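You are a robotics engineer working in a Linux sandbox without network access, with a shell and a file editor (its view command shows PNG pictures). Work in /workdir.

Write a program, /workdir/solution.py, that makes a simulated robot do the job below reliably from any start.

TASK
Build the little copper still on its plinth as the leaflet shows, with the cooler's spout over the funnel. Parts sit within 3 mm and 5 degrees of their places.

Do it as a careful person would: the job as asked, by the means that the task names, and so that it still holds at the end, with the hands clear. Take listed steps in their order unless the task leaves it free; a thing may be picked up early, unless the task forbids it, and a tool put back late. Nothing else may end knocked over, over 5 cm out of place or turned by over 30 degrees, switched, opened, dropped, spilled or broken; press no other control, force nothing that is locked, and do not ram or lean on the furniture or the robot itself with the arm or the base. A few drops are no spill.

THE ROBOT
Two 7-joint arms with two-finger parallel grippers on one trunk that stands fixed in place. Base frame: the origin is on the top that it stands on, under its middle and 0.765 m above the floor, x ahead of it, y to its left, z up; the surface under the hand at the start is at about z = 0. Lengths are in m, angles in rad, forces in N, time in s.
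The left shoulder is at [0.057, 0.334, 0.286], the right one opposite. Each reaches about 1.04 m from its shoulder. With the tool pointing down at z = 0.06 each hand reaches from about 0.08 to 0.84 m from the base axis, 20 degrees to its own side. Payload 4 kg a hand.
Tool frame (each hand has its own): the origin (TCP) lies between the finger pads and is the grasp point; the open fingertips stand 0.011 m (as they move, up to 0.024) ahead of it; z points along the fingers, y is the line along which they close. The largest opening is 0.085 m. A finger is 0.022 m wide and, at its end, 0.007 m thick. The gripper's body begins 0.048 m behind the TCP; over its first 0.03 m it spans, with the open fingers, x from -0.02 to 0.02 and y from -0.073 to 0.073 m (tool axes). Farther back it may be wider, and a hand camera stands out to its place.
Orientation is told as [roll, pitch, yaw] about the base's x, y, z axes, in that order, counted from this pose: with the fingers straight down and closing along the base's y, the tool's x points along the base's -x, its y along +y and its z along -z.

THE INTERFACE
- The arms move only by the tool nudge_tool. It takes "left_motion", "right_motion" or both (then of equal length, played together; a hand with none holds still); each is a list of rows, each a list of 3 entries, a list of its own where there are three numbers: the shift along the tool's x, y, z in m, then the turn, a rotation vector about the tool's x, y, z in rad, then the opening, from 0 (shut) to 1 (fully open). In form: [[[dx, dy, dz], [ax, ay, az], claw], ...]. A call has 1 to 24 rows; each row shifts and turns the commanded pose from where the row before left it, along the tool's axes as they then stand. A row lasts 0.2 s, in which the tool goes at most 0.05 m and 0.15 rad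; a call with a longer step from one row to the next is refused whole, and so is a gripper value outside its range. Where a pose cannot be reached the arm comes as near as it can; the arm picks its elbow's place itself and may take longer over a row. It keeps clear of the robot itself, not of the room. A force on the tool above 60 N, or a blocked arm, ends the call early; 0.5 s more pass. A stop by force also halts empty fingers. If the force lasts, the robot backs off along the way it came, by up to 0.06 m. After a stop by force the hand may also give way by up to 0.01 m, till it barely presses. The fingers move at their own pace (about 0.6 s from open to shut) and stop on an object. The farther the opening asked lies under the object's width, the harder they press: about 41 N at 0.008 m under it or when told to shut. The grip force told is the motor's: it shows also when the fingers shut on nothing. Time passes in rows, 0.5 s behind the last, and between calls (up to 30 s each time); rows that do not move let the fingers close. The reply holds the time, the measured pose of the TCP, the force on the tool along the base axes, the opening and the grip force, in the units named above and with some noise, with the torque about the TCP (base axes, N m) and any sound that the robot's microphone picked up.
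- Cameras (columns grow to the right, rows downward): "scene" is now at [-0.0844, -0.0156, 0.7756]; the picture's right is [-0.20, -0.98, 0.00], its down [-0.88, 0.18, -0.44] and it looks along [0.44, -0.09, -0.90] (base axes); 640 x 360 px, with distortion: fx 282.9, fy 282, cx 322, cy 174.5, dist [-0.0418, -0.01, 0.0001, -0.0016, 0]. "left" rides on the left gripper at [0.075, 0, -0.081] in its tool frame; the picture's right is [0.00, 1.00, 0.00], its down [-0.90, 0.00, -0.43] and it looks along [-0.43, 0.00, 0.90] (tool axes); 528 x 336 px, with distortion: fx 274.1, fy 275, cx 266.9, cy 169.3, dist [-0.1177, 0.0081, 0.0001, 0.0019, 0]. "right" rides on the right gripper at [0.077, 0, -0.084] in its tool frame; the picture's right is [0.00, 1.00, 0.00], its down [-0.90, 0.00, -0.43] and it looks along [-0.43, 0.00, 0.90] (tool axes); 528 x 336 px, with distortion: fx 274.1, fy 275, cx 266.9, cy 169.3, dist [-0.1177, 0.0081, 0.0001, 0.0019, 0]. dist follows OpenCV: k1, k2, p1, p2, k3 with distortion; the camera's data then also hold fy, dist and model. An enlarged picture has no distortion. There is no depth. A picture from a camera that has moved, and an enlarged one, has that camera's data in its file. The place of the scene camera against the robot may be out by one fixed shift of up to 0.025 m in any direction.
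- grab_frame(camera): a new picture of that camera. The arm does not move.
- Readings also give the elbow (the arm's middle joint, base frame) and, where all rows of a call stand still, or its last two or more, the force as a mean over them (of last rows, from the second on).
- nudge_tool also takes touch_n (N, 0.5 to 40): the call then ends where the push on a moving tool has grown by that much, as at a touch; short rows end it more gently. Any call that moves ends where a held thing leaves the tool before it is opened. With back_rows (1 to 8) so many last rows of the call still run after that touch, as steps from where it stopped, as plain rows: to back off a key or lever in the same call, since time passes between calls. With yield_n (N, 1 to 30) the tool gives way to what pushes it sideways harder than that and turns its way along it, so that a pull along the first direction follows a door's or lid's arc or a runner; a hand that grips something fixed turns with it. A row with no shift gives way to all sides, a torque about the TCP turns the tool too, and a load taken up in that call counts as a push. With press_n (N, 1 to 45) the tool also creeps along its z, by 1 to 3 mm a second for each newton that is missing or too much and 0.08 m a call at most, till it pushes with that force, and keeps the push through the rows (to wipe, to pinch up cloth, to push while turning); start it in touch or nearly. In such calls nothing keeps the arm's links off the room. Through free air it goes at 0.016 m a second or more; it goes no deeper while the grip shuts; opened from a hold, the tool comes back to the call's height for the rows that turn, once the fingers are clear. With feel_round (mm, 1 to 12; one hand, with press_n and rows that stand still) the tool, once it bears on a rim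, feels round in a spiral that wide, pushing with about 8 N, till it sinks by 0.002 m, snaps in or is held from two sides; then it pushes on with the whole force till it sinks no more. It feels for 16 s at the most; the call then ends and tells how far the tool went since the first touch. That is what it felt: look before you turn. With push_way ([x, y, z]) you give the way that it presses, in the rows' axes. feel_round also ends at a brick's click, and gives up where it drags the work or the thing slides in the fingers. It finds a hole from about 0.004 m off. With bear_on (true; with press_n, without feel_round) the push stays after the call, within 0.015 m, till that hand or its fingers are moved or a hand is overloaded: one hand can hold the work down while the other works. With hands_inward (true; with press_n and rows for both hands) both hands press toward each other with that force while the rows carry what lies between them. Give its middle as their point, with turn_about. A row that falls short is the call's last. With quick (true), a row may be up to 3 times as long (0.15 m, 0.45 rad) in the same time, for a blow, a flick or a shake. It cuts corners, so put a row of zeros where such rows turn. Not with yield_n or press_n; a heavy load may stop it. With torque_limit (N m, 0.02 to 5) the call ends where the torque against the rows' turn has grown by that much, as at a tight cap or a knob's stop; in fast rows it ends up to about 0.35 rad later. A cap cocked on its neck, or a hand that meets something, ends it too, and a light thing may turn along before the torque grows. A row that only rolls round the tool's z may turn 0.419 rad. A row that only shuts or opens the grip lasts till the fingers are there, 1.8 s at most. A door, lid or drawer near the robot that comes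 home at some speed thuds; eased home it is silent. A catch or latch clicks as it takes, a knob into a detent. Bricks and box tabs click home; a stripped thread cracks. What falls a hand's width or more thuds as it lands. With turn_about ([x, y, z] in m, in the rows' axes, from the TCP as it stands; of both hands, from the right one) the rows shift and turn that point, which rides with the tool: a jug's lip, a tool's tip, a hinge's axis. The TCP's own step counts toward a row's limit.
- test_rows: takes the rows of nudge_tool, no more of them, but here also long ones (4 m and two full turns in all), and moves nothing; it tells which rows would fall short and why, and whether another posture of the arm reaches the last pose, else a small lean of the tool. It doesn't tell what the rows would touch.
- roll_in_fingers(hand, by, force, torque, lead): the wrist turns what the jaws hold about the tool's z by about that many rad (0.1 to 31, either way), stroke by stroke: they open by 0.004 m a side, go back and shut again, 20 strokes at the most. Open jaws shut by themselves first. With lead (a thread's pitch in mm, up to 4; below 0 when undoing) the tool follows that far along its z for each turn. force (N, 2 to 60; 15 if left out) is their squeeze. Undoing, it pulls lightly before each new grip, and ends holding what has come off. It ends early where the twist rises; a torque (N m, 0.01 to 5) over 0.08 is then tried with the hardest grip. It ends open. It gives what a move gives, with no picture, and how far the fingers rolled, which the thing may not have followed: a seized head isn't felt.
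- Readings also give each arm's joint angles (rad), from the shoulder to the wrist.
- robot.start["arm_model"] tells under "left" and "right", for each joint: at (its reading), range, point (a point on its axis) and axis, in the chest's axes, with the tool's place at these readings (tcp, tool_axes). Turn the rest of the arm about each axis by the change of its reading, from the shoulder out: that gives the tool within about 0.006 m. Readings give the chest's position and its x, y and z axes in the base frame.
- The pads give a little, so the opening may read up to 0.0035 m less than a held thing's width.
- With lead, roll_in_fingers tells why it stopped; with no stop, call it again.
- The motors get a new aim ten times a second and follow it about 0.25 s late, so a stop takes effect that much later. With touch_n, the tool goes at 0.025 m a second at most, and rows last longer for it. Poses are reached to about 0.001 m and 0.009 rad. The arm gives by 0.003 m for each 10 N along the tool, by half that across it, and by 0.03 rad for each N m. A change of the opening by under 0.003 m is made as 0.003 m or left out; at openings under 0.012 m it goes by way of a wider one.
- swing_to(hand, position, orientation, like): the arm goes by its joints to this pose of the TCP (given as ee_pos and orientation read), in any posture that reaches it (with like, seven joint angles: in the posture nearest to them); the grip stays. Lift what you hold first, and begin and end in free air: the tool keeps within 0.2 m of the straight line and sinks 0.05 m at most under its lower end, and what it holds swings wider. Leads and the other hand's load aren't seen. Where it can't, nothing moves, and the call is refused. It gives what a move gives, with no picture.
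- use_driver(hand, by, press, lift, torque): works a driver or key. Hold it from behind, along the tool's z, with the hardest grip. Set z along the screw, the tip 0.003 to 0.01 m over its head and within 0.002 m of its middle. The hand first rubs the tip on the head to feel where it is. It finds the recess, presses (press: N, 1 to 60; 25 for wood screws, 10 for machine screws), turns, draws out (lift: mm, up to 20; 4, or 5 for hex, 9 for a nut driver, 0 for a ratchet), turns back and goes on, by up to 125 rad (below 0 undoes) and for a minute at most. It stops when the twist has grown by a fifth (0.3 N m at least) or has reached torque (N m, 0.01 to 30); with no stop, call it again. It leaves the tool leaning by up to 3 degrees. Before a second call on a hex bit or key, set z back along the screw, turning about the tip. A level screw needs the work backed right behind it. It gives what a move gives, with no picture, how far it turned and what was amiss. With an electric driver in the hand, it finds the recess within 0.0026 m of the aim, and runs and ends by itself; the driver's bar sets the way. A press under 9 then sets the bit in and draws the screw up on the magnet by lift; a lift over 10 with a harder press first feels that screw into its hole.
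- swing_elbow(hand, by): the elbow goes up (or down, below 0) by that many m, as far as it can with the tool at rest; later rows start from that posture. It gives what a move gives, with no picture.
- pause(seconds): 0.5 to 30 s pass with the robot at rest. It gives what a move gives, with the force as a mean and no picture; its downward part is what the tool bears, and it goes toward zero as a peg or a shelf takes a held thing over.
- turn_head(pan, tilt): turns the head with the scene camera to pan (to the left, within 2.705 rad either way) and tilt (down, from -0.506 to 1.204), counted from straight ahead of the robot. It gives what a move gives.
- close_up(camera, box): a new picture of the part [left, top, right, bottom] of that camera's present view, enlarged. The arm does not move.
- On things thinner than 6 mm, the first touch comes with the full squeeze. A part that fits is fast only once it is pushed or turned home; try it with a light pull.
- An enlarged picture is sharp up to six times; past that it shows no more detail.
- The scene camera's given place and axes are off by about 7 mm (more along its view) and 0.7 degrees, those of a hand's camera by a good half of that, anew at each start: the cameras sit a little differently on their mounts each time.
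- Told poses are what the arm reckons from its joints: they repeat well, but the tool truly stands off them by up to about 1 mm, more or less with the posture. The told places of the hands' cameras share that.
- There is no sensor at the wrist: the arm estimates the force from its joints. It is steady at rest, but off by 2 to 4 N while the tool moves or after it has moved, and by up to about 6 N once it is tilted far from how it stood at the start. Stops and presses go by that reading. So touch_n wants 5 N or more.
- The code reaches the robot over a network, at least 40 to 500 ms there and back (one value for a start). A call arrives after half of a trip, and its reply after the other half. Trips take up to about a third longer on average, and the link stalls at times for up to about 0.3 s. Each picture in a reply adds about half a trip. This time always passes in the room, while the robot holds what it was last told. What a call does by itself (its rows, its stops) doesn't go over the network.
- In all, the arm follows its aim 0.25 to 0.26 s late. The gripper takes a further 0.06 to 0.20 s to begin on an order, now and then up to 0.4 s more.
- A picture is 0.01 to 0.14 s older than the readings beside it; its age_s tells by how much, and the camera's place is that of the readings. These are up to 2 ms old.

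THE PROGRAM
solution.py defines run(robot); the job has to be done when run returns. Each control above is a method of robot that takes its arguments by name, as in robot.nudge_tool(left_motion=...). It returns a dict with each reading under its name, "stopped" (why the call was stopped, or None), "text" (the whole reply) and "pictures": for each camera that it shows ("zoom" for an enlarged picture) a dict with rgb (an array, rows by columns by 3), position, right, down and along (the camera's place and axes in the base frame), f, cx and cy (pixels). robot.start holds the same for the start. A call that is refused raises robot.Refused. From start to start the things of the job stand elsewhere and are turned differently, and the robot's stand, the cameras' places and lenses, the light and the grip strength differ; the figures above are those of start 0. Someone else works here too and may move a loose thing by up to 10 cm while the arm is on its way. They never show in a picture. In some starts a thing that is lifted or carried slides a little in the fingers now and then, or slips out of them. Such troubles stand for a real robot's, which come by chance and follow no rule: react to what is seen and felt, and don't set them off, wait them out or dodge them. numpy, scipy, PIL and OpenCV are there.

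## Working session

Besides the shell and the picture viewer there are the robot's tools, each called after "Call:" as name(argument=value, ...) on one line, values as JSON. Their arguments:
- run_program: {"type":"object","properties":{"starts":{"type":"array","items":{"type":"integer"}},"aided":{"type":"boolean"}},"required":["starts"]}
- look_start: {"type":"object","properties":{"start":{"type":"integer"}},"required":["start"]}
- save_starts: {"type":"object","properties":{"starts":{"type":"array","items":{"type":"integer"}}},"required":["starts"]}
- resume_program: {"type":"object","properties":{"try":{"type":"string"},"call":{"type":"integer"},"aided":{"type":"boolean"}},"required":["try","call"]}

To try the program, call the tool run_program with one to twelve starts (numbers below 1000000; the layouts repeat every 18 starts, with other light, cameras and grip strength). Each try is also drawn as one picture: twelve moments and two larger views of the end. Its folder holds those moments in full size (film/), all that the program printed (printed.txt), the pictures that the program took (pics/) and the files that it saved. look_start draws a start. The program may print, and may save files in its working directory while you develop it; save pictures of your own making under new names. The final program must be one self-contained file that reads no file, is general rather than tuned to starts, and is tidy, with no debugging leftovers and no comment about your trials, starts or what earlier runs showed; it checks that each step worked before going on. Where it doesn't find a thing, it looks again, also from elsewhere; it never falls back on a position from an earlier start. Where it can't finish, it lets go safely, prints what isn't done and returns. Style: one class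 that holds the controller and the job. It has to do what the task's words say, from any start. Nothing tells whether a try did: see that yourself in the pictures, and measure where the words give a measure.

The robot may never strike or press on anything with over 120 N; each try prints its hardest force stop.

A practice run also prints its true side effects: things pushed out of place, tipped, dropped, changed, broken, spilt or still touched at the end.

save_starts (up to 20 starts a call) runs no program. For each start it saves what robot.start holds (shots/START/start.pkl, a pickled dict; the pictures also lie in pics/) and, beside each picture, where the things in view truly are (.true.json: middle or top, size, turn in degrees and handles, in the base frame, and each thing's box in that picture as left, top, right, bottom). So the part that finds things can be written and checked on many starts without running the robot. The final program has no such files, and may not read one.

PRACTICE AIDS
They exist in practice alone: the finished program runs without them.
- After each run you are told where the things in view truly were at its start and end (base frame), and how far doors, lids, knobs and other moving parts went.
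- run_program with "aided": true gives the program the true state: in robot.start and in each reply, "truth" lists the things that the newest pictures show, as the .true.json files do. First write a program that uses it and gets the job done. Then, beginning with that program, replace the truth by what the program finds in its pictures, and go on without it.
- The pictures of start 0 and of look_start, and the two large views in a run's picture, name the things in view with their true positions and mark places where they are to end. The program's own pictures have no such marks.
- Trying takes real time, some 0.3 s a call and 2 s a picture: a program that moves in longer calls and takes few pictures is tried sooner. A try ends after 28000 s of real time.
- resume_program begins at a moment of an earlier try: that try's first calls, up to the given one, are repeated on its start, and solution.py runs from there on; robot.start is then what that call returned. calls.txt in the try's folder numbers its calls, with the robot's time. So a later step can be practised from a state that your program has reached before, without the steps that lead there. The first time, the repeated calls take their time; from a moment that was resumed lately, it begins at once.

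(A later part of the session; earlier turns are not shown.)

```bash
cd /workdir && cat dev/tail.py && cat dev/p6_plan.py
```

```text
# ======================= dev tail (logging only) =======================
import pickle, time, traceback
np.set_printoptions(precision=2, suppress=True, linewidth=200)
NAMES=dict(zip("lamp wick stove boiler seal column basket head flask funnel pedestal tub coil pipe thermometer plinth".split(),"spirit lamp,wick holder,still stove,still boiler,still seal ring,still column,lavender basket,still head,lavender water flask,tiny enamel funnel,cooler pedestal,little cooler tub,cooling coil,swan neck pipe,still thermometer,copper still plinth".split(',')))
LOG=[]; PICS=[]; TRUTH={}; B=[None]; T0=time.time()
def note(*a):
    LOG.append('%6.1f '%B[0].reading['time']+' '.join(str(x) for x in a))
def brief(*a):
    note(*a); print(*a)
def _wrap(name,after,before=None):
    f=getattr(StillBuilder,name)
    def g(self,*a,**k):
        ctx=before(self,*a,**k) if before else None
        r=f(self,*a,**k); after(self,r,ctx,*a,**k); return r
    setattr(StillBuilder,name,g)
def _truth(self):
    for t in self.reading.get('truth') or []:
        for k,v in NAMES.items():
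            if v==t['name']: TRUTH[k]=t
def _terr(name,P):
    t=TRUTH.get(name)
    return '' if not t else 'truth d %s tilt %s yaw %s'%((to_world(P,SHAPES[name].centre)-t['centre'])*1000,t.get('tilt'),t.get('yaw'))
def _d(name,A,C):
    c=SHAPES[name].centre; return '%s %s'%((to_world(C,c)-to_world(A,c))*1000,turn_between(A,C)/DEG)
def _move(self,r,ctx,hand,path,opening=None,**o):
    T=self.tool(hand); _truth(self); R=self.reading
    note('  move',hand[0],len(path),'touch' if o else '','ok' if r else 'SHORT %s'%R['stopped'],'z %.1f'%(T[2,3]*1000),'err',(T[:3,3]-path[-1][:3,3])*1000,turn_between(path[-1],T)*1000,'F',np.array(R[hand+'_ft_force']),'w %.1f/%.0f'%(R[hand+'_width']*1000,R[hand+'_grip_force']),'' if r else R[hand+'_joint angles'])
_wrap('move',_move)
def _look(self,v,ctx,hand,points=None):
    _truth(self); v.index=len(PICS)
    PICS.append(dict(jpg=cv2.imencode('.png',v.rgb)[1],f=v.f,middle=v.middle,camera=v.camera,tool=v.tool,hand=hand,width=self.reading[hand+'_width'],poses=dict(self.poses),built=list(self.built),held=self.held and dict(vars(self.held)),truth=dict(TRUTH),time=self.reading['time']))
    note('  look',hand[0],'#%d'%v.index,'f %.0f'%v.f)
_wrap('look',_look)
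_wrap('fit_loose',lambda self,r,ctx,views,name:note(' loose',name,'sup %.2f n %d'%(r.support,r.count),_d(name,self.poses[name],r.pose),'tilt %.1f'%(angle_between(r.pose[:3,2],UP)/DEG),_terr(name,r.pose)))
_wrap('fit_standing',lambda self,r,ctx,views,name,pose,shift:note(' standing',name,'sup %.2f n %d'%(r.support,r.count),_d(name,pose,r.pose),_terr(name,r.pose)))
_wrap('find_yaw',lambda self,r,ctx,name:note(' yaw',name,_d(name,ctx,self.poses[name]),'%.1f'%(heading(self.poses[name])/DEG),_terr(name,self.poses[name])),lambda self,name:self.poses[name])
_wrap('lower',lambda self,r,ctx,hand,place,rise:note(' LOWER',self.held.name,'above %.1f'%(r*1000),'lateral',(self.tool(hand)-place)[:2,3]*1000,'F',np.array(self.reading[hand+'_ft_force']),_terr(self.held.name,self.tool(hand)@self.held.pose)))
_wrap('sight',lambda *a:None,lambda self,p:note('PLAN',p.name,p.hand,'cost %.1f w %.0f open %.0f lean %.0f>%.0f'%(p.cost,p.width*1000,p.opening*1000,angle_between((self.poses[p.name]@p.grip)[:3,2],-UP)/DEG,angle_between(p.place[:3,2],-UP)/DEG),'goal',p.goal[:3,3]*1000,'real %.0f'%(time.time()-T0)))
_fit_held=fit_held
def fit_held(view,shape,pose):
    r=_fit_held(view,shape,pose); n=B[0].held.name; note(' held',n,'sup %.2f n %d'%(r.support,r.count),_d(n,pose,r.pose),_terr(n,view.tool@r.pose)); return r
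_identify=identify
def identify(views,names,known,region):
    r=_identify(views,names,known,region); note('IDENT',names,'->',{n:np.round(p[:3,3],3).tolist() for n,p in r.items()},'real %.0f'%(time.time()-T0)); return r
_calibrate=calibrate
def calibrate(*a):
    r=_calibrate(*a); note('CAL trust %.1f'%r[2],r[1][:3,3]*1000,heading(r[1])/DEG,[(c[:3,3]*1000,turn_between(np.eye(4),c)*1000) for c in r[0].values()]); return r
_print=print
def print(*a):
    _print('%.0f'%B[0].reading['time'],*a); note('PRINT',*a)
def run(robot):
    B[0]=b=StillBuilder(robot)
    try: b.build()
    except Exception: note(traceback.format_exc()); _print(traceback.format_exc()[-700:])
    _print('built',len(b.built),'sim %.0f real %.0f'%(b.reading['time'],time.time()-T0))
    open('log.txt','w').write('\n'.join(LOG)+'\n'); pickle.dump(dict(pics=PICS,mount=b.mount,told=b.told_mount,poses=b.poses),open('log.pkl','wb'))

# ---------------------------------------------------------------- planning

HOME_YAW = 150 * DEG
HOME = tool_pose((0.22, 0.63, 0.36), yaw=HOME_YAW)
PARKED = {hand: for_hand(hand, HOME) for hand in HANDS}
HOME_JOINTS = [-1.08, 0.07, 0.0, 1.62, 0.0, 1.45, 1.6]
PILLAR = shape_of(lathe([(0, 0), (45, 0), (45, 210), (56, 240), (56, 700), (0, 700)]))
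PILLARS = [(PILLAR, pose_of(foot)) for foot in ((0.06, 0.33, 0), (0.06, -0.33, 0), (-0.03, 0, 0))]
IDLE_HAND = shape_of(block((-60, -80, -340), (100, 80, 15), 40))
STAND_OFF, ASIDE_RISE = 0.07, 0.01
DRAWN_BACK = pose_of(UP * -STAND_OFF)
CRUISE = 0.105  # clears any loose part, wherever it has been put
SPARE, RELEASE_SPARE = (16 * MM, 9 * MM), 8 * MM
COMFORT, FAIR_COST = 8 * MM, 4.5


def gaps_to(obstacles, points, room):
    """For stacked sets of points, how much more than their room they keep from each obstacle."""
    low, high = points.min(axis=(0, 1)), points.max(axis=(0, 1))
    gaps = np.ones((len(obstacles), len(points)))
    for gap, (shape, pose) in zip(gaps, obstacles):
        centre = to_world(pose, shape.centre)
        if np.linalg.norm(centre - np.clip(centre, low, high)) < shape.reach + 0.03:
            local = to_local(pose, points)
            near = np.all(np.abs(local - shape.centre) < shape.high - shape.centre + 0.03, axis=-1)
            distance = np.ones(near.shape)
            distance[near] = distance_to(shape, local[near])
            gap[:] = (distance - room).min(axis=1)
    return gaps


def crowding(poses, skin, room, obstacles):
    """A cost for stacked poses of a skin that grows as it nears the table or a
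    thing, and is infinite where it lacks its room."""
    points = to_world(poses, skin)
    gaps = np.vstack([(points[..., 2] - room).min(axis=1), gaps_to(obstacles, points, room)])
    return np.where(gaps < 0, np.inf, np.maximum(1 - gaps / COMFORT, 0) ** 2).sum(axis=0)


def crowding_along(poses, opening, ways, lengths, obstacles, cost):
    """Adds to a cost the worst crowding of the hand as it draws away from each pose."""
    hand, worst = hand_shape(opening), np.zeros(len(poses))
    for length in lengths:
        left = np.isfinite(cost + worst)
        if left.any():
            there = shifted(poses, ways * length)[left]
            worst[left] = np.maximum(worst[left], crowding(there, hand.skin, hand.room, obstacles))
    return cost + worst


def posture_cost(hand, poses, way, length):
    """A cost for tool poses that lean or that come near the arm's limits, there or further along a way."""
    room = np.minimum(joint_room(hand, poses), joint_room(hand, shifted(poses, way * length)))
    lean = angle_between(poses[:, :3, 2], -UP)
    return np.where((room > 0.08) & (lean < 100 * DEG), 0.8 * (lean / (45 * DEG)) ** 1.5 + 2 * np.maximum(0.35 - room, 0), np.inf)


@cache
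def grips_of(name):
    """The ways to hold a part. Each has tool poses in the part's frame, spun
    about the held cylinder, with costs that favour a long line of contact."""
    shape, grips = SHAPES[name], []
    spins = getattr(shape, "grip_frame", np.eye(4)) @ np.array([spun(a) for a in np.arange(0, 360, 15) * DEG])
    for rank, (foot, top, radius) in enumerate(np.array(shape.grips) * MM):
        heights = np.linspace(top - 4.5 * MM, foot + 4.5 * MM, 1 + int((top - foot) / (14 * MM)))
        line, width = UP * np.linspace(foot, top, 120)[:, None], 2 * radius
        tip = tip_ahead(width)
        for height, depth, aside, lean in product(heights, (1.3, 2.5, 4.5, 7.5, 11), (0, 6), range(-165, 181, 15)):
            base = tool_pose(UP * height, pitch=lean * DEG) @ pose_of((np.sign(np.sin(2 * lean * DEG)) * aside * MM, 0, depth * MM - tip))
            x, _, z = to_local(base, line).T
            contact = (top - foot) * np.mean((np.abs(x) < 10 * MM) & (z < tip) & (z > tip - 35 * MM)) / MM
            if contact < 5.4 or depth < 0.07 * min(abs(lean), 180 - abs(lean), 60) or (aside and (lean % 90 == 0 or top - foot > 15 * MM)):
                continue
            poses = spins @ base
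            trial = poses[:1] if shape.round else poses
            gaps = [gaps_to([(shape, np.eye(4))], to_world(shifted(trial, -trial[:, :3, 2] * back), hand.skin), hand.room * share)
                    for hand, share, back in [(hand_shape(width + 3 * MM), 0.2, 0)]
                    + [(hand_shape(width + SPARE[1]), 0.6, back) for back in np.arange(0, STAND_OFF, 0.01)]]
            cost = 0.3 * rank + 0.04 * (max(16 - contact, 0) + max(7.5 - depth, 0) + aside) + 0.2 * max(8 - contact, 0) ** 2
            cost = np.where(np.min(gaps, axis=(0, 1)) > 0, cost, np.inf) * np.ones(len(poses))
            if np.isfinite(cost).any():
                grips.append(Record(poses=poses, width=width, cost=cost))
    return grips


def way_out(shape, pose, parts):
    """The direction in which a part comes free of the others: straight up, unless one overhangs it."""
    def scraping(way):
        points = to_world(np.array([shifted(pose, way * length) for length in np.arange(4, 70, 6) * MM]), shape.skin)
        return np.maximum(-gaps_to(parts, points, 0.5 * MM).min(axis=1), 0).sum() + 5 * MM * (1 - way[2]) ** 0.5

    return min(tilted((0, 25, 50))[:, :, 2], key=scraping)


def seat_of(name, poses):
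    """Where a part belongs, from the poses of the things that take it."""
    _, *hosts = SEATS[name]
    points = np.array([to_world(poses[host], np.multiply(point, MM)) for host, point, _ in hosts])
    own = np.mean([point for _, _, point in hosts], axis=0) * MM
    yaw = heading(poses["plinth"]) if len(hosts) == 1 else np.arctan2(*(points[1] - points[0])[1::-1])
    return pose_of(points.mean(axis=0), UP * yaw) @ pose_of(-own)


def is_seated(name, poses):
    shape, seat, pose = SHAPES[name], seat_of(name, poses), poses[name]
    turn = angle_between(pose[:3, 2], UP) if shape.round else np.linalg.norm(turn_between(pose, seat))
    return np.linalg.norm(to_world(pose, shape.centre) - to_world(seat, shape.centre)) < 2.5 * MM and turn < 3.5 * DEG


def resting_poses(name, tilt, poses):
    """Poses with this tilt at which a part can be put aside, on the freest spot of either tray."""
    shape, rests = SHAPES[name], []
    taken = np.vstack([to_world(pose, SHAPES[other].skin) for other, pose in poses.items() if other != name])
    taken = cKDTree(taken[taken[:, 2] > 0.01, :2])
    for tray, side in (("boiler tray", 1), ("cooler tray", -1)):
        grid = to_world(poses[tray], np.array(list(product(range(-10, 91, 10), range(-70, 71, 10), [8]))) * MM)
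        free = np.minimum(taken.query(grid[:, :2])[0], shape.reach + 0.04)
        best = np.argmax(free - 0.05 * np.hypot(grid[:, 0] - 0.36, grid[:, 1] - 0.26 * side))
        yaws = range(0, 360, 45) if tilt or not shape.round else [0]
        for turn in turned(yaws, [tilt]) if free[best] > shape.reach + 4 * MM else ():
            rests.append(np.eye(4))
            rests[-1][:3] = np.c_[turn, grid[best] - turn @ shape.centre - UP * ((shape.skin - shape.centre) @ turn[2]).min()]
    return rests


def placing_cost(places, width, rise, obstacles, cost):
    """Adds to a cost the crowding of the hand as it lowers a part, lets go and draws back."""
    cost = crowding_along(places, width, UP, np.linspace(0, rise, 4), obstacles, cost)
    return crowding_along(places, width + RELEASE_SPARE, -places[:, :3, 2], (0, 0.015, 0.035, STAND_OFF), obstacles, cost)


def plan_carry(name, pose, goals, rise, obstacles, shunned=(), limit=20):
    """The best hand and grip to take a part from its pose to one of the goals,
    onto which it is lowered by rise; None if all cost over the limit. Grips like the
    shunned tool poses are taken only for want of others."""
    shape = SHAPES[name]
    way = way_out(shape, pose, [(s, p) for s, p in obstacles if s.grips])
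    pairing = 0 if shape.round else np.where(np.eye(24), 0, np.inf)
    options = []
    for hand, grip in product(HANDS, grips_of(name)):
        picks = pose @ grip.poses
        taking = grip.cost + posture_cost(hand, picks, -picks[:, :3, 2], STAND_OFF) + 2 * max(-SIDE[hand] * pose[1, 3], 0)
        taking += sum(np.sum(picks[:, :3, :3] * tried[:3, :3], axis=(1, 2)) > 2.7 for tried in shunned)
        for goal in goals if np.isfinite(taking).any() else ():
            places = goal @ grip.poses
            spin = [wrist_joints(hand, poses, 0)[3] for poses in (picks, places)]
            between = pairing + 0.05 * np.abs(spin[0][:, None] - spin[1]) + 0.02 * np.abs(spin[1])
            putting = posture_cost(hand, places, UP, rise + 0.05)
            options.append(((taking[:, None] + between + putting).min(), hand, grip, goal, taking, between, putting))

    best = Record(cost=limit)
    for bound, hand, grip, goal, taking, between, putting in sorted(options, key=lambda option: option[0]):
        if bound >= best.cost - 0.05:
            break
        picks, places = pose @ grip.poses, goal @ grip.poses
        putting = np.where((taking[:, None] + between + putting).min(axis=0) < best.cost, putting, np.inf)
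        putting = placing_cost(places, grip.width, rise, obstacles, putting)
        taking = np.where((taking[:, None] + between + putting).min(axis=1) < best.cost, taking, np.inf)
        taking = crowding_along(picks, grip.width, way, (0, 0.012, 0.03, 0.05), obstacles, taking)
        for rank, spare in enumerate(SPARE):
            opening = min(grip.width + spare, MAX_OPENING)
            total = between + putting + 0.4 * rank + crowding_along(
                picks, opening, -picks[:, :3, 2], (0, 0.01, 0.022, 0.036, 0.052, STAND_OFF), obstacles, taking)[:, None]
            if total.min() < best.cost:
                i, j = np.unravel_index(total.argmin(), total.shape)
                best = Record(cost=total.min(), name=name, hand=hand, width=grip.width, opening=opening, way=way,
                              grip=grip.poses[i], goal=goal, place=places[j])
    return best if best.cost < limit else None


def obstacles_among(poses, *left_out):
    return PILLARS + [(SHAPES[name], pose) for name, pose in poses.items() if name not in left_out]


def plan_aside(name, poses, shunned=()):
    """A carry that puts a part on a free spot, standing, lying or at least as it is."""
    tilt = angle_between(poses[name][:3, 2], UP) / DEG
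    for rests in (resting_poses(name, angle, poses) for angle in (90 * (tilt > 50), tilt)):
        if plan := plan_carry(name, poses[name], rests, ASIDE_RISE, obstacles_among(poses, name), shunned):
            return plan
    return None


def plan_step(name, poses, loose, shunned):
    """The next carry toward seating a part: onto its seat if a fair grip allows it, else to a
    place where it can be gripped anew, else a carry of the loose part that is in the way."""
    pose, seat, rise = poses[name], seat_of(name, poses), SEATS[name][0] * MM
    obstacles = obstacles_among(poses, name)

    def detour():
        rests = resting_poses(name, 0, poses) + (resting_poses(name, 90, poses) if pose[2, 2] < 0.8 else [])
        best, limit = None, 2 * FAIR_COST
        for rest in rests:
            first = plan_carry(name, pose, [rest], ASIDE_RISE, obstacles, shunned, min(limit, FAIR_COST))
            if second := first and plan_carry(name, rest, [seat], rise, obstacles, limit=min(limit - first.cost, FAIR_COST)):
                best, limit = first, first.cost + second.cost - 0.3
        return best

    def clearing():
        gaps = {other: min(np.linalg.norm(poses[other][:2, 3] - p[:2, 3]) for p in (pose, seat)) - SHAPES[other].reach
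                for other in loose if other != name}
        plans = (plan_aside(other, poses) for other in sorted(gaps, key=gaps.get) if gaps[other] < 0.1)
        return next(filter(None, plans), None)

    return (plan_carry(name, pose, [seat], rise, obstacles, shunned, FAIR_COST) or detour()
            or plan_carry(name, pose, [seat], rise, obstacles, shunned) or plan_aside(name, poses, shunned) or clearing())


def aimed(mount, target, yaw, pitch, distance):
    """The tool pose from which a camera on this mount sees a target, clear above the fingers."""
    pose = tool_pose((0, 0, 0), pitch=pitch * DEG, yaw=yaw * DEG)
    return shifted(pose, target - to_world(pose @ mount, unit(np.array([0, -0.2, 1])) * distance))


def plan_look(hand, mount, target, direction, distance, obstacles):
    """The cost and the tool pose of the best look at a target from about this direction and distance."""
    stops = list(product(range(0, 360, 20), (-30, -15, 0, 15, 30), distance * np.array([1, 1.2, 1.45, 1.75])))
    poses = np.array([aimed(mount, target, *stop) for stop in stops])
    sight = (poses @ mount)[:, :3, 3] - target
    cost = (posture_cost(hand, poses, UP, 0.05) + 4 * angle_between(sight, direction)
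            + np.linalg.norm(sight, axis=1) / distance + np.where(poses[:, 2, 3] < CRUISE + 0.02, np.inf, 0))
    cost = crowding_along(poses, MAX_OPENING, UP, (-0.015, 0.02), obstacles, cost)
    return cost.min(), poses[cost.argmin()]


def plan_route(hand, start, end, opening, load, obstacles):
    """The lowest free path between two tool poses: up, across and down, if need be by
    way of the open middle of the table. The load holds points of a carried part in
    the tool's frame. None if there is none."""
    shape = hand_shape(opening)
    skin, room = np.vstack([shape.skin, load]), np.r_[np.maximum(shape.room, 8 * MM), np.full(len(load), 9 * MM)]
    limit = min(0, joint_room(hand, start[None])[0] - 0.05)

    def free(path, skin, room):
        fine = np.concatenate([straight(a, b, 0.015) for a, b in zip(path, path[1:])])
        return joint_room(hand, fine).min() > limit and np.isfinite(crowding(fine, skin, room, obstacles)).all()

    def cruising(pose):
        return pose[2, 3] + CRUISE - (skin @ pose[2, :3] + pose[2, 3]).min()

    lowest = min(start[2, 3], end[2, 3])
    if np.linalg.norm(end[:2, 3] - start[:2, 3]) > 0.08:
        lowest = max(lowest, cruising(start), cruising(end))
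    for height in np.arange(lowest, 0.5, 0.02):
        first, last = (shifted(pose, UP * max(height - pose[2, 3], 0)) for pose in (start, end))
        if np.isinf(crowding(np.array([first, last]), skin, room, obstacles)).any() or not all(
                free(way, shape.skin, 0.5 * shape.room) for way in ([first, start], [last, end])):
            continue
        inward = [shifted(pose, [max(0.35 - pose[0, 3], 0), -0.3 * pose[1, 3], 0]) for pose in (first, last)]
        for stops in ([first, last], [first, inward[1], last], [first, inward[0], last], [first, *inward, last]):
            across = [pose for a, b in zip(stops, stops[1:]) for pose in sweep(hand, a, b)]
            if free([first, *across], skin, room):
                return [*straight(start, first), first, *across, last, *straight(last, end)]
    return None
```

```bash
cd /workdir && cat dev/p0_head.py dev/p1_bodies.py dev/p2_fit.py
```

```text
"""Builds the little copper still on its plinth, in the order of its leaflet.

Every thing is described by a model of its shape. The hand cameras find it by
fitting the model's visible edges to their pictures; the same models serve to
plan grips and paths that touch nothing else. Lengths in the tables are in mm,
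all others in m. A pose is a 4 x 4 matrix in the robot's base frame.
"""
from collections import Counter
from functools import cache
from itertools import product
from types import SimpleNamespace as Record

import cv2
import numpy as np
from scipy import ndimage
from scipy.spatial import cKDTree
from scipy.spatial.transform import Rotation

MM = 0.001
DEG = np.pi / 180
UP = np.array([0.0, 0.0, 1.0])


# ---------------------------------------------------------------- geometry

def unit(v):
    return v / np.maximum(np.linalg.norm(v, axis=-1, keepdims=True), 1e-12)


def pose_of(position=(0, 0, 0), turn=(0, 0, 0)):
    """The pose with this position, turned by a rotation vector."""
    pose = np.eye(4)
    pose[:3, :3] = Rotation.from_rotvec(np.array(turn, float)).as_matrix()
    pose[:3, 3] = position
    return pose


def spun(angle):
    return pose_of(turn=UP * angle)


def shifted(pose, by):
    out = pose.copy()
    out[..., :3, 3] += by
    return out


def to_world(pose, points):
    """Points of a pose's frame in the frame above it; poses may be stacked."""
    points = np.asarray(points)
    if pose.ndim == 2:
        return points @ pose[:3, :3].T + pose[:3, 3]
    return points @ np.swapaxes(pose[:, :3, :3], 1, 2) + pose[:, None, :3, 3]


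def to_local(pose, points):
    return (points - pose[:3, 3]) @ pose[:3, :3]


def twisted(pose, twist, pivot):
    """The pose shifted by twist[:3] and turned by twist[3:] about a point."""
    return pose_of(pivot + twist[:3], twist[3:]) @ shifted(pose, -pivot)


def turn_between(a, b):
    """The rotation vector that takes pose a's axes to pose b's."""
    return Rotation.from_matrix(b[:3, :3] @ a[:3, :3].T).as_rotvec()


def angle_between(u, v):
    return np.arccos(np.clip(np.sum(unit(u) * unit(v), axis=-1), -1, 1))


def heading(pose):
    return np.arctan2(pose[1, 0], pose[0, 0])


def wrapped(angle):
    return (angle + np.pi) % (2 * np.pi) - np.pi


def resampled(line, step):
    """Evenly spaced points along a polyline."""
    run = np.r_[0, np.cumsum(np.linalg.norm(np.diff(line, axis=0), axis=1))]
    at = np.linspace(0, run[-1], max(2, int(np.ceil(run[-1] / step)) + 1))
    return np.stack([np.interp(at, run, c) for c in line.T], axis=1)


# ------------------------------------------------------------------ bodies
# A body gives its signed distance from points, the edges that it shows to an
# eye (points with tangents), and points on its surface.

EDGE_STEP = 1.5 * MM
CREASE = 39 * DEG


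def table_distance(table, low, cell, points):
    """Looks distances up in a grid, and extends it beyond its border."""
    at = (points - low) / cell
    inside = np.clip(at, 0, np.array(table.shape) - 1)
    near = table[tuple(np.moveaxis((inside + 0.5).astype(np.intp), -1, 0))]
    at -= inside
    beyond = np.einsum("...i,...i", at, at) * cell ** 2
    return np.where(beyond > 0, np.sqrt(near ** 2 + beyond), near)


def lathe(outline, at=(0, 0, 0), marks=()):
    """A turned body. The outline (radius, height) runs outward along the
    bottom, up the outside and back; marks are corners where the colour changes."""
    corner, at = np.array(outline, float) * MM, np.array(at, float) * MM
    side = np.roll(corner, -1, axis=0) - corner
    after = unit(np.c_[side[:, 1], -side[:, 0]])
    before = np.roll(after, 1, axis=0)
    bend = np.arctan2(before[:, 0] * after[:, 1] - before[:, 1] * after[:, 0],
                      np.sum(before * after, axis=1))
    sharp = np.abs(bend) > CREASE
    sharp[list(marks)] = True

    counts = np.ceil(2 * np.pi * corner[:, 0] / EDGE_STEP).astype(int)
    ring = np.repeat(np.arange(len(corner)), counts)
    angle = np.concatenate([np.arange(n) * 2 * np.pi / max(n, 1) for n in counts])
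    radial = np.c_[np.cos(angle), np.sin(angle), 0 * angle]
    circles = radial * corner[ring, :1] + UP * corner[ring, 1:]

    counts = np.round(np.linalg.norm(side, axis=1) / EDGE_STEP).astype(int) * (after[:, 0] > 0.05)
    wall = np.repeat(np.arange(len(corner)), counts)
    share = np.concatenate([(np.arange(n) + 0.5) / max(n, 1) for n in counts])
    flank = corner[wall] + side[wall] * share[:, None]

    cell, low = 0.25 * MM, np.array([0, corner[:, 1].min() - 0.04])
    size = np.ceil((corner.max(axis=0) + 0.04 - low) / cell).astype(int)
    solid = np.zeros(size, np.uint8)
    cv2.fillPoly(solid, [np.round((corner - low)[:, ::-1] / cell).astype(np.int32)], 1)
    table = cell * np.where(solid, 1 - ndimage.distance_transform_edt(solid),
                            ndimage.distance_transform_edt(1 - solid))

    def distance(points):
        p = points - at
        return table_distance(table, low, cell, np.stack([np.hypot(p[..., 0], p[..., 1]), p[..., 2]], -1))

    def edges(eye):
        eye = eye - at
        sight = np.c_[radial @ eye - corner[ring, 0], eye[2] - corner[ring, 1]]
        faces = [np.sum(sight * n[ring], axis=1) > 0 for n in (before, after)]
        shown = np.where(bend[ring] > 0, (faces[0] != faces[1]) | (sharp[ring] & faces[0]),
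                         sharp[ring] & faces[0] & faces[1])
        points, tangents = [circles[shown]], [np.cross(UP, radial[shown])]
        n = after[wall]
        graze = (n[:, 0] * flank[:, 0] - n[:, 1] * (eye[2] - flank[:, 1])) / (n[:, 0] * np.hypot(*eye[:2]) + 1e-9)
        shown = np.abs(graze) < 1
        for sign in (-1, 1):
            a = np.arctan2(eye[1], eye[0]) + sign * np.arccos(graze[shown])
            out = np.c_[np.cos(a), np.sin(a), 0 * a]
            points.append(out * flank[shown, :1] + UP * flank[shown, 1:])
            tangents.append(UP * n[shown, :1] - out * n[shown, 1:])
        return np.vstack(points) + at, np.vstack(tangents)

    line = np.vstack([corner, resampled(corner, 5 * MM)])
    skin = [[r * np.cos(a), r * np.sin(a), z] for r, z in line
            for a in np.linspace(0, 2 * np.pi, 4 * int(1 + r / (3.5 * MM)), endpoint=False)]
    return Record(distance=distance, edges=edges, skin=np.array(skin) + at)


def bezier(*controls):
    """Points on the Bezier curve of these control points."""
    points, share = np.array(controls, float)[:, None], np.linspace(0, 1, 33)[:, None]
    while len(points) > 1:
        points = points[:-1] * (1 - share) + points[1:] * share
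    return points[0]


def tube(course, radius):
    """A round tube along a polyline."""
    centre, radius = resampled(np.array(course, float) * MM, EDGE_STEP), radius * MM
    along = unit(np.gradient(centre, axis=0))

    cell, low = 1.0 * MM, centre.min(axis=0) - 0.018
    size = np.ceil((centre.max(axis=0) + 0.018 - low) / cell).astype(int)
    grid = low + cell * np.moveaxis(np.indices(size), 0, -1)
    table = cKDTree(centre).query(grid)[0] - radius + 0.3 * cell

    def edges(eye):
        sight = unit(eye - centre)
        shown = np.abs(np.sum(sight * along, axis=1)) < 0.9
        across = radius * unit(np.cross(along, sight))[shown]
        return np.vstack([centre[shown] + across, centre[shown] - across]), np.vstack([along[shown]] * 2)

    a = unit(np.cross(along, [0.1, 1.0, 0.1]))
    b = np.cross(along, a)
    skin = np.vstack([(centre + radius * way)[::4] for way in (a, -a, b, -b)])
    return Record(distance=lambda points: table_distance(table, low, cell, points), edges=edges, skin=skin)


def block(low, high, step=4, shows_edges=True):
    """A box; it shows the edges of its top, and its skin has this spacing."""
    low, high = np.array(low, float) * MM, np.array(high, float) * MM
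    (x0, y0, _), (x1, y1, z) = low, high
    corner = np.array([[x0, y0, z], [x1, y0, z], [x1, y1, z], [x0, y1, z], [x0, y0, z]])
    sides = [resampled(corner[i:i + 2], step * MM)[1:-1] for i in range(4)] if shows_edges else [np.zeros((0, 3))]
    points = np.vstack(sides)
    tangents = np.vstack([np.zeros_like(s) + unit(corner[i + 1] - corner[i]) for i, s in enumerate(sides)])

    def distance(p):
        out = np.maximum(low - p, p - high)
        far = np.maximum(out, 0)
        return np.sqrt(np.einsum("...i,...i", far, far)) + np.minimum(out.max(axis=-1), 0)

    ticks = [np.linspace(a, b, 2 + int((b - a) / (step * MM))) for a, b in zip(low, high)]
    grid = np.stack(np.meshgrid(*ticks), -1).reshape(-1, 3)
    return Record(distance=distance, edges=lambda eye: (points, tangents), skin=grid[distance(grid) > -1e-6])


def placed(body, pose):
    """A body put at a pose in its thing's frame."""
    def edges(eye):
        points, tangents = body.edges(to_local(pose, eye))
        return to_world(pose, points), tangents @ pose[:3, :3].T

    return Record(distance=lambda points: body.distance(to_local(pose, points)), edges=edges, skin=to_world(pose, body.skin))


def shape_of(*bodies, **traits):
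    """Bodies joined into the shape of one thing."""
    skin = np.vstack([b.skin for b in bodies])
    low, high = skin.min(axis=0), skin.max(axis=0)
    centre = (low + high) / 2
    traits = {"round": len(bodies) == 1, "templates": {}, "grips": [], "telltale": None, **traits}
    return Record(bodies=bodies, skin=skin, low=low, high=high, centre=centre,
                  reach=np.linalg.norm(skin - centre, axis=1).max(), **traits)


def distance_to(shape, points):
    return np.min([body.distance(points) for body in shape.bodies], axis=0)


def hidden_by(shape, pose, points, eye, step, depth):
    """Which points the shape hides from the eye, by more than this depth."""
    points, eye = to_local(pose, points), to_local(pose, eye)
    sight = unit(eye - points) + 1e-9
    walls = (shape.low + depth - points) / sight, (shape.high - depth - points) / sight
    first = np.maximum(np.minimum(*walls).max(axis=1), step)
    last = np.minimum(np.maximum(*walls).min(axis=1), np.linalg.norm(eye - points, axis=1))
    near = np.flatnonzero(last > first)
    hidden = np.zeros(len(points), bool)
    if len(near):
        count = int((last - first)[near].max() / step) + 2
        way = np.linspace(first[near], last[near], count, axis=1)
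        probes = points[near, None] + way[..., None] * sight[near, None]
        hidden[near] = distance_to(shape, probes).min(axis=1) < -depth
    return hidden


def visible_edges(shape, eye):
    """The edge points and tangents that an eye in the shape's frame sees."""
    points, tangents = (np.vstack(x) for x in zip(*[body.edges(eye) for body in shape.bodies]))
    shown = ~hidden_by(shape, np.eye(4), points, eye, 1.0 * MM, 0.2 * MM)
    return points[shown], tangents[shown]


# ------------------------------------------------------------ model fitting
# A view is a picture with its camera's pose (x right, y down, z along), the
# products of its colour gradients, and the things that may hide others in it.

EDGE_CONTRAST = 0.012
POINTS_ALIKE = 8
MAX_ZOOM = 2.2
FLOORS = (0, 8 * MM, 22 * MM)  # the table, a tray's mat, the plinth
MOUNT_SPREAD = [4 * MM, 4 * MM, 8 * MM, 0.007, 0.007, 0.007]
ARM_SPREAD = [0.4 * MM] * 3 + [0.001] * 3


def camera_pose(picture):
    axes = Rotation.from_matrix(np.array([picture["right"], picture["down"], picture["along"]]).T)
    return pose_of(picture["position"], axes.as_rotvec())


def zoom_box(lens, camera, points):
    """The box of a camera's picture that holds these points, in the picture's own proportions."""
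    size = np.array(lens["rgb"].shape[1::-1])
    local = to_local(camera, points)
    flat = np.clip(local[:, :2] / np.maximum(local[:, 2:], 0.02), -1.2, 1.2)
    square = np.sum(flat ** 2, axis=1, keepdims=True)
    pixels = lens["f"] * flat * (1 + lens["dist"][0] * square + lens["dist"][1] * square ** 2) + [lens["cx"], lens["cy"]]
    low, high = np.clip(pixels.min(axis=0) - 12, 0, size), np.clip(pixels.max(axis=0) + 12, 0, size)
    half = size / 2 * max(*((high - low) / size), 1 / MAX_ZOOM)
    middle = np.clip((low + high) / 2, half, size - half)
    return np.round(np.r_[middle - half, middle + half]).astype(int).tolist()


def view_of(picture, camera, **more):
    rgb = cv2.GaussianBlur(picture["rgb"].astype(np.float32), (0, 0), 0.7)
    gx, gy = (cv2.Scharr(rgb, cv2.CV_32F, *way) / 32 for way in ((1, 0), (0, 1)))
    light = cv2.GaussianBlur(rgb.mean(axis=2), (0, 0), 5) + 40
    tensor = np.dstack([(a * b).mean(axis=2) for a, b in ((gx, gx), (gx, gy), (gy, gy))]) / light[..., None] ** 2
    more = {"blockers": [], "response": None, **more}
    return Record(rgb=picture["rgb"], tensor=tensor, camera=camera, f=picture["f"],
                  middle=np.array([picture["cx"], picture["cy"]]), size=np.array(rgb.shape[1::-1]), **more)


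def project(view, points):
    """Pixels and depths of points in a view."""
    p = to_local(view.camera, points)
    depth = np.maximum(p[..., 2], 1e-3)
    return view.f * p[..., :2] / depth[..., None] + view.middle, depth


def in_frame(view, pixels, border=3):
    return np.all((pixels > border) & (pixels < view.size - 1 - border), axis=-1)


def expected_edges(view, shape, pose, others=()):
    """The shape's edge points that the view should show, with their tangents."""
    eye = view.camera[:3, 3]
    pixel, depth = project(view, to_world(pose, shape.centre))
    if depth < 0.03 or not in_frame(view, pixel, -view.f * shape.reach / depth):
        return np.zeros((0, 3)), np.zeros((0, 3))
    points, tangents = visible_edges(shape, to_local(pose, eye))
    points, tangents = to_world(pose, points), tangents @ pose[:3, :3].T
    shown = in_frame(view, project(view, points)[0])
    sight = to_world(pose, shape.centre) - eye
    for other, where, depth in [*view.blockers, *((s, p, 0.4 * MM) for s, p in others)]:
        offset = to_world(where, other.centre) - eye
        offset -= sight * min(offset @ sight / (sight @ sight), 1)
        if offset @ offset < (shape.reach + other.reach) ** 2:
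            shown[shown] = ~hidden_by(other, where, points[shown], eye, 2.5 * MM, depth)
    return points[shown], tangents[shown]


def edge_evidence(view, points, tangents, reach):
    """Searches the picture across each expected edge, this far either way.

    Gives the offsets (m) and strengths (0 to 1) of the edges met, how a shift
    of the point moves it across its edge, and the size of a pixel there."""
    pixels, depth = project(view, points)
    along = unit(project(view, points + 1e-4 * tangents)[0] - pixels)
    across = np.c_[-along[:, 1], along[:, 0]]
    scale = depth / view.f
    half = int(reach / np.median(scale)) + 4
    ticks = np.arange(-half, half + 1)
    where = (pixels[:, None] + ticks[:, None] * across[:, None]).astype(np.float32)
    xx, xy, yy = np.moveaxis(cv2.remap(view.tensor, where, None, cv2.INTER_CUBIC), -1, 0)
    nx, ny = across[:, :1], across[:, 1:]
    square = np.maximum(xx * nx * nx + 2 * xy * nx * ny + yy * ny * ny, 0)
    slope = np.sqrt(square)
    left, right = np.roll(slope, 1, axis=1), np.roll(slope, -1, axis=1)
    peak = (slope > left) & (slope >= right) & (square > 0.8 * (xx + yy))
    peak[:, [0, -1]] = False
    sharp = slope - ndimage.grey_opening(slope, size=(1, 9))
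    strength = peak * sharp ** 2 / (sharp ** 2 + EDGE_CONTRAST ** 2)
    offset = (ticks + peak * 0.5 * (right - left) / np.maximum(2 * slope - left - right, 1e-9)) * scale[:, None]
    best = np.argsort(-strength, axis=1)[:, :6]
    slant = -np.sum(across * (pixels - view.middle), axis=1) / view.f
    normal = np.c_[across, slant] @ view.camera[:3, :3].T
    return np.take_along_axis(offset, best, 1), np.take_along_axis(strength, best, 1), normal, scale


def gather_evidence(views, shape, pose, others, reach):
    """The edge evidence of all views, or None if they show too little of the shape."""
    found = []
    for index, view in enumerate(views):
        points, tangents = expected_edges(view, shape, pose, others)
        if len(points) > 5:
            found.append((*edge_evidence(view, points, tangents, reach), points, np.full(len(points), index)))
    if not found:
        return None
    offset, strength, normal, scale, points, index = (np.concatenate(x) for x in zip(*found))
    pivot = to_world(pose, shape.centre)
    return Record(offset=offset, strength=strength, normal=normal, scale=scale, points=points, index=index,
                  pivot=pivot, lever=np.c_[normal, np.cross(points - pivot, normal)])


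def nearest_edges(evidence, moved, tolerance):
    """For each point, the offset and the weight of the edge that suits it best."""
    spread = np.maximum(tolerance, 0.7 * evidence.scale)[:, None]
    weight = evidence.strength * np.exp(-0.5 * ((evidence.offset - moved[:, None]) / spread) ** 2)
    best = weight.argmax(axis=1)[:, None]
    return np.take_along_axis(evidence.offset, best, 1)[:, 0], weight.max(axis=1)


def search_twist(evidence, spread, reach):
    """The twist that lays most of the expected edges on real ones, by sampling."""
    rng = np.random.default_rng(0)
    use = rng.permutation(len(evidence.scale))[:500]
    ticks = np.linspace(-reach, reach, 81)
    gap = ticks[:, None] - evidence.offset[use, None]
    lever, rows = evidence.lever[use] * 40 / reach, np.arange(len(use)) * 81
    best = np.zeros((1, 6))
    for shrink in (1.0, 0.5, 0.25, 0.12):
        tolerance = np.maximum(0.2 * reach * shrink, 0.7 * evidence.scale[use])[:, None, None]
        field = (evidence.strength[use, None] * np.exp(-0.5 * (gap / tolerance) ** 2)).max(axis=2)
        field[:, [0, -1]] = 0
        tries = np.vstack([best, rng.choice(best, 800) + rng.normal(size=(800, 6)) * spread * shrink])
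        cells = np.clip(tries @ lever.T + 40.5, 0, 80).astype(np.intp)
        best = tries[np.argsort(-field.ravel()[cells + rows].sum(axis=1))[:12]]
    return best[0]


def fit_pose(views, shape, pose, shift, turn, others=(), rounds=2):
    """Fits a pose that is good to about this shift (m) and turn (rad) to the views.

    The result's support is the share of the expected edges that was found."""
    spread = np.r_[np.ones(3) * shift, np.ones(3) * turn]
    prior, done = np.diag(1 / spread ** 2), np.zeros(6)
    for step in range(rounds + 2):
        searching = step < rounds
        scope = spread * 0.4 ** step
        reach = max(searching * (2 * scope[:3].max() + scope[3:].max() * shape.reach), 1.2 * MM)
        evidence = gather_evidence(views, shape, pose, others, reach)
        if evidence is None:
            return Record(pose=pose, support=0.0, count=0)
        twist = search_twist(evidence, scope, reach) if searching else np.zeros(6)
        for tolerance in (0.4 * MM, 0.3 * MM, 0.2 * MM, 0.2 * MM):
            offset, weight = nearest_edges(evidence, evidence.lever @ twist, tolerance)
            weighted = evidence.lever.T * weight / (POINTS_ALIKE * np.maximum(evidence.scale, 0.3 * MM) ** 2)
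            information = weighted @ evidence.lever
            twist = np.linalg.solve(information + prior, weighted @ offset - prior @ done)
        pose, done = twisted(pose, twist, evidence.pivot), done + twist
    weight = nearest_edges(evidence, evidence.lever @ twist, 0.3 * MM)[1]
    return Record(pose=pose, support=weight.mean(), count=len(weight), covariance=np.linalg.inv(information + prior))


def fit_resting(views, shape, pose, shift, turn, others):
    """Fits a loose part. It is taken to rest on the floor that it is close to,
    and to stand upright if that suits the views as well."""
    def on_floor(pose, tilt):
        lowest = to_world(pose, shape.skin)[:, 2].min()
        floor = min(FLOORS, key=lambda z: abs(z - lowest))
        sink = (lowest - floor) * (abs(lowest - floor) < 3.5 * MM)
        sight = views[-1].camera[:3, 3] - to_world(pose, shape.centre)
        pose = shifted(pose, -sink * (sight / sight[2] if len(views) == 1 else UP))
        return fit_pose(views, shape, pose, [1.2 * MM, 1.2 * MM, 0.05 * MM if sink else 1.2 * MM], [tilt, tilt, 0.03], others)

    fit = on_floor(fit_pose(views, shape, pose, shift, turn, others).pose, 0.02)
    if angle_between(fit.pose[:3, 2], UP) > 35 * DEG:
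        return fit
    top = np.r_[shape.centre[:2], 0.8 * shape.high[2]]
    upright = on_floor(pose_of(to_world(fit.pose, top), UP * heading(fit.pose)) @ pose_of(-top), 0.001)
    return upright if upright.support > fit.support - 0.03 else fit


def fit_held(view, shape, pose):
    """Fits a held part's pose in the tool's frame. One picture says little about
    its distance, so that is mostly kept, unless the part has slid in the fingers."""
    to_tool = np.linalg.inv(view.tool)
    blockers = [(other, to_tool @ where, depth) for other, where, depth in view.fingers]
    view = Record(**{**vars(view), "camera": to_tool @ view.camera, "blockers": blockers})
    fit = fit_pose([view], shape, pose, np.array([1.2, 0.6, 1.2]) * MM, [0.01, 0.025, 0.01])
    slid = fit_pose([view], shape, pose, np.array([5, 1, 6]) * MM, [0.03, 0.15, 0.06], rounds=3)
    if slid.support > fit.support + 0.06:
        return slid
    centre = to_world(fit.pose, shape.centre)
    sight = unit(centre - view.camera[:3, 3])
    gap = (centre - to_world(pose, shape.centre)) @ sight
    fit.pose = shifted(fit.pose, -sight * np.clip(0.7 * gap, -MM, MM))
    return fit


def calibrate(views, shape, pose):
    """Finds how far each camera sits off its told mount, from the views of a shape
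    that stands level on the table. Turns the views' cameras to suit, and gives
    the corrections and the shape's pose."""
    corrections = {view.hand: np.eye(4) for view in views}
    hands = list(corrections)
    prior = np.diag(np.r_[0.02, 0.02, 0.2 * MM, 0.001, 0.001, 0.1, MOUNT_SPREAD * len(hands)] ** -2.0)
    done = np.zeros(len(prior))
    for shift, turn, rounds in ((6 * MM, 0.02, 3), (2 * MM, 0.01, 1)):
        pivot, terms = to_world(pose, shape.centre), []
        for view in views:
            fit = fit_pose([view], shape, pose, shift, turn, rounds=rounds)
            if fit.support > 0.45 and fit.count > 300:
                axes, eye, first = view.camera[:3, :3], view.camera[:3, 3], 6 + 6 * hands.index(view.hand)
                slope = np.eye(6, len(prior))
                slope[:, first:first + 6] = -np.block([[axes, np.cross(axes.T, pivot - eye).T], [0 * axes, axes]])
                gap = np.r_[to_world(fit.pose, shape.centre) - pivot, turn_between(pose, fit.pose)]
                terms.append((slope, gap, np.linalg.inv(fit.covariance + np.diag(np.square(ARM_SPREAD)))))
        trust = np.ones(len(terms))
        for _ in range(6):
            step = np.linalg.solve(prior + sum(t * a.T @ w @ a for t, (a, b, w) in zip(trust, terms)),
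                                   sum(t * a.T @ w @ b for t, (a, b, w) in zip(trust, terms)) - prior @ done)
            trust = [1 / (1 + (a @ step - b) @ w @ (a @ step - b) / 12) for a, b, w in terms]
        pose, done = twisted(pose, step[:6], pivot), done + step
        for hand, twist in zip(hands, step[6:].reshape(-1, 2, 3)):
            corrections[hand] = corrections[hand] @ pose_of(*twist)
            for view in views:
                view.camera = view.camera @ pose_of(*twist * (view.hand == hand))
    return corrections, pose, sum(trust)
```

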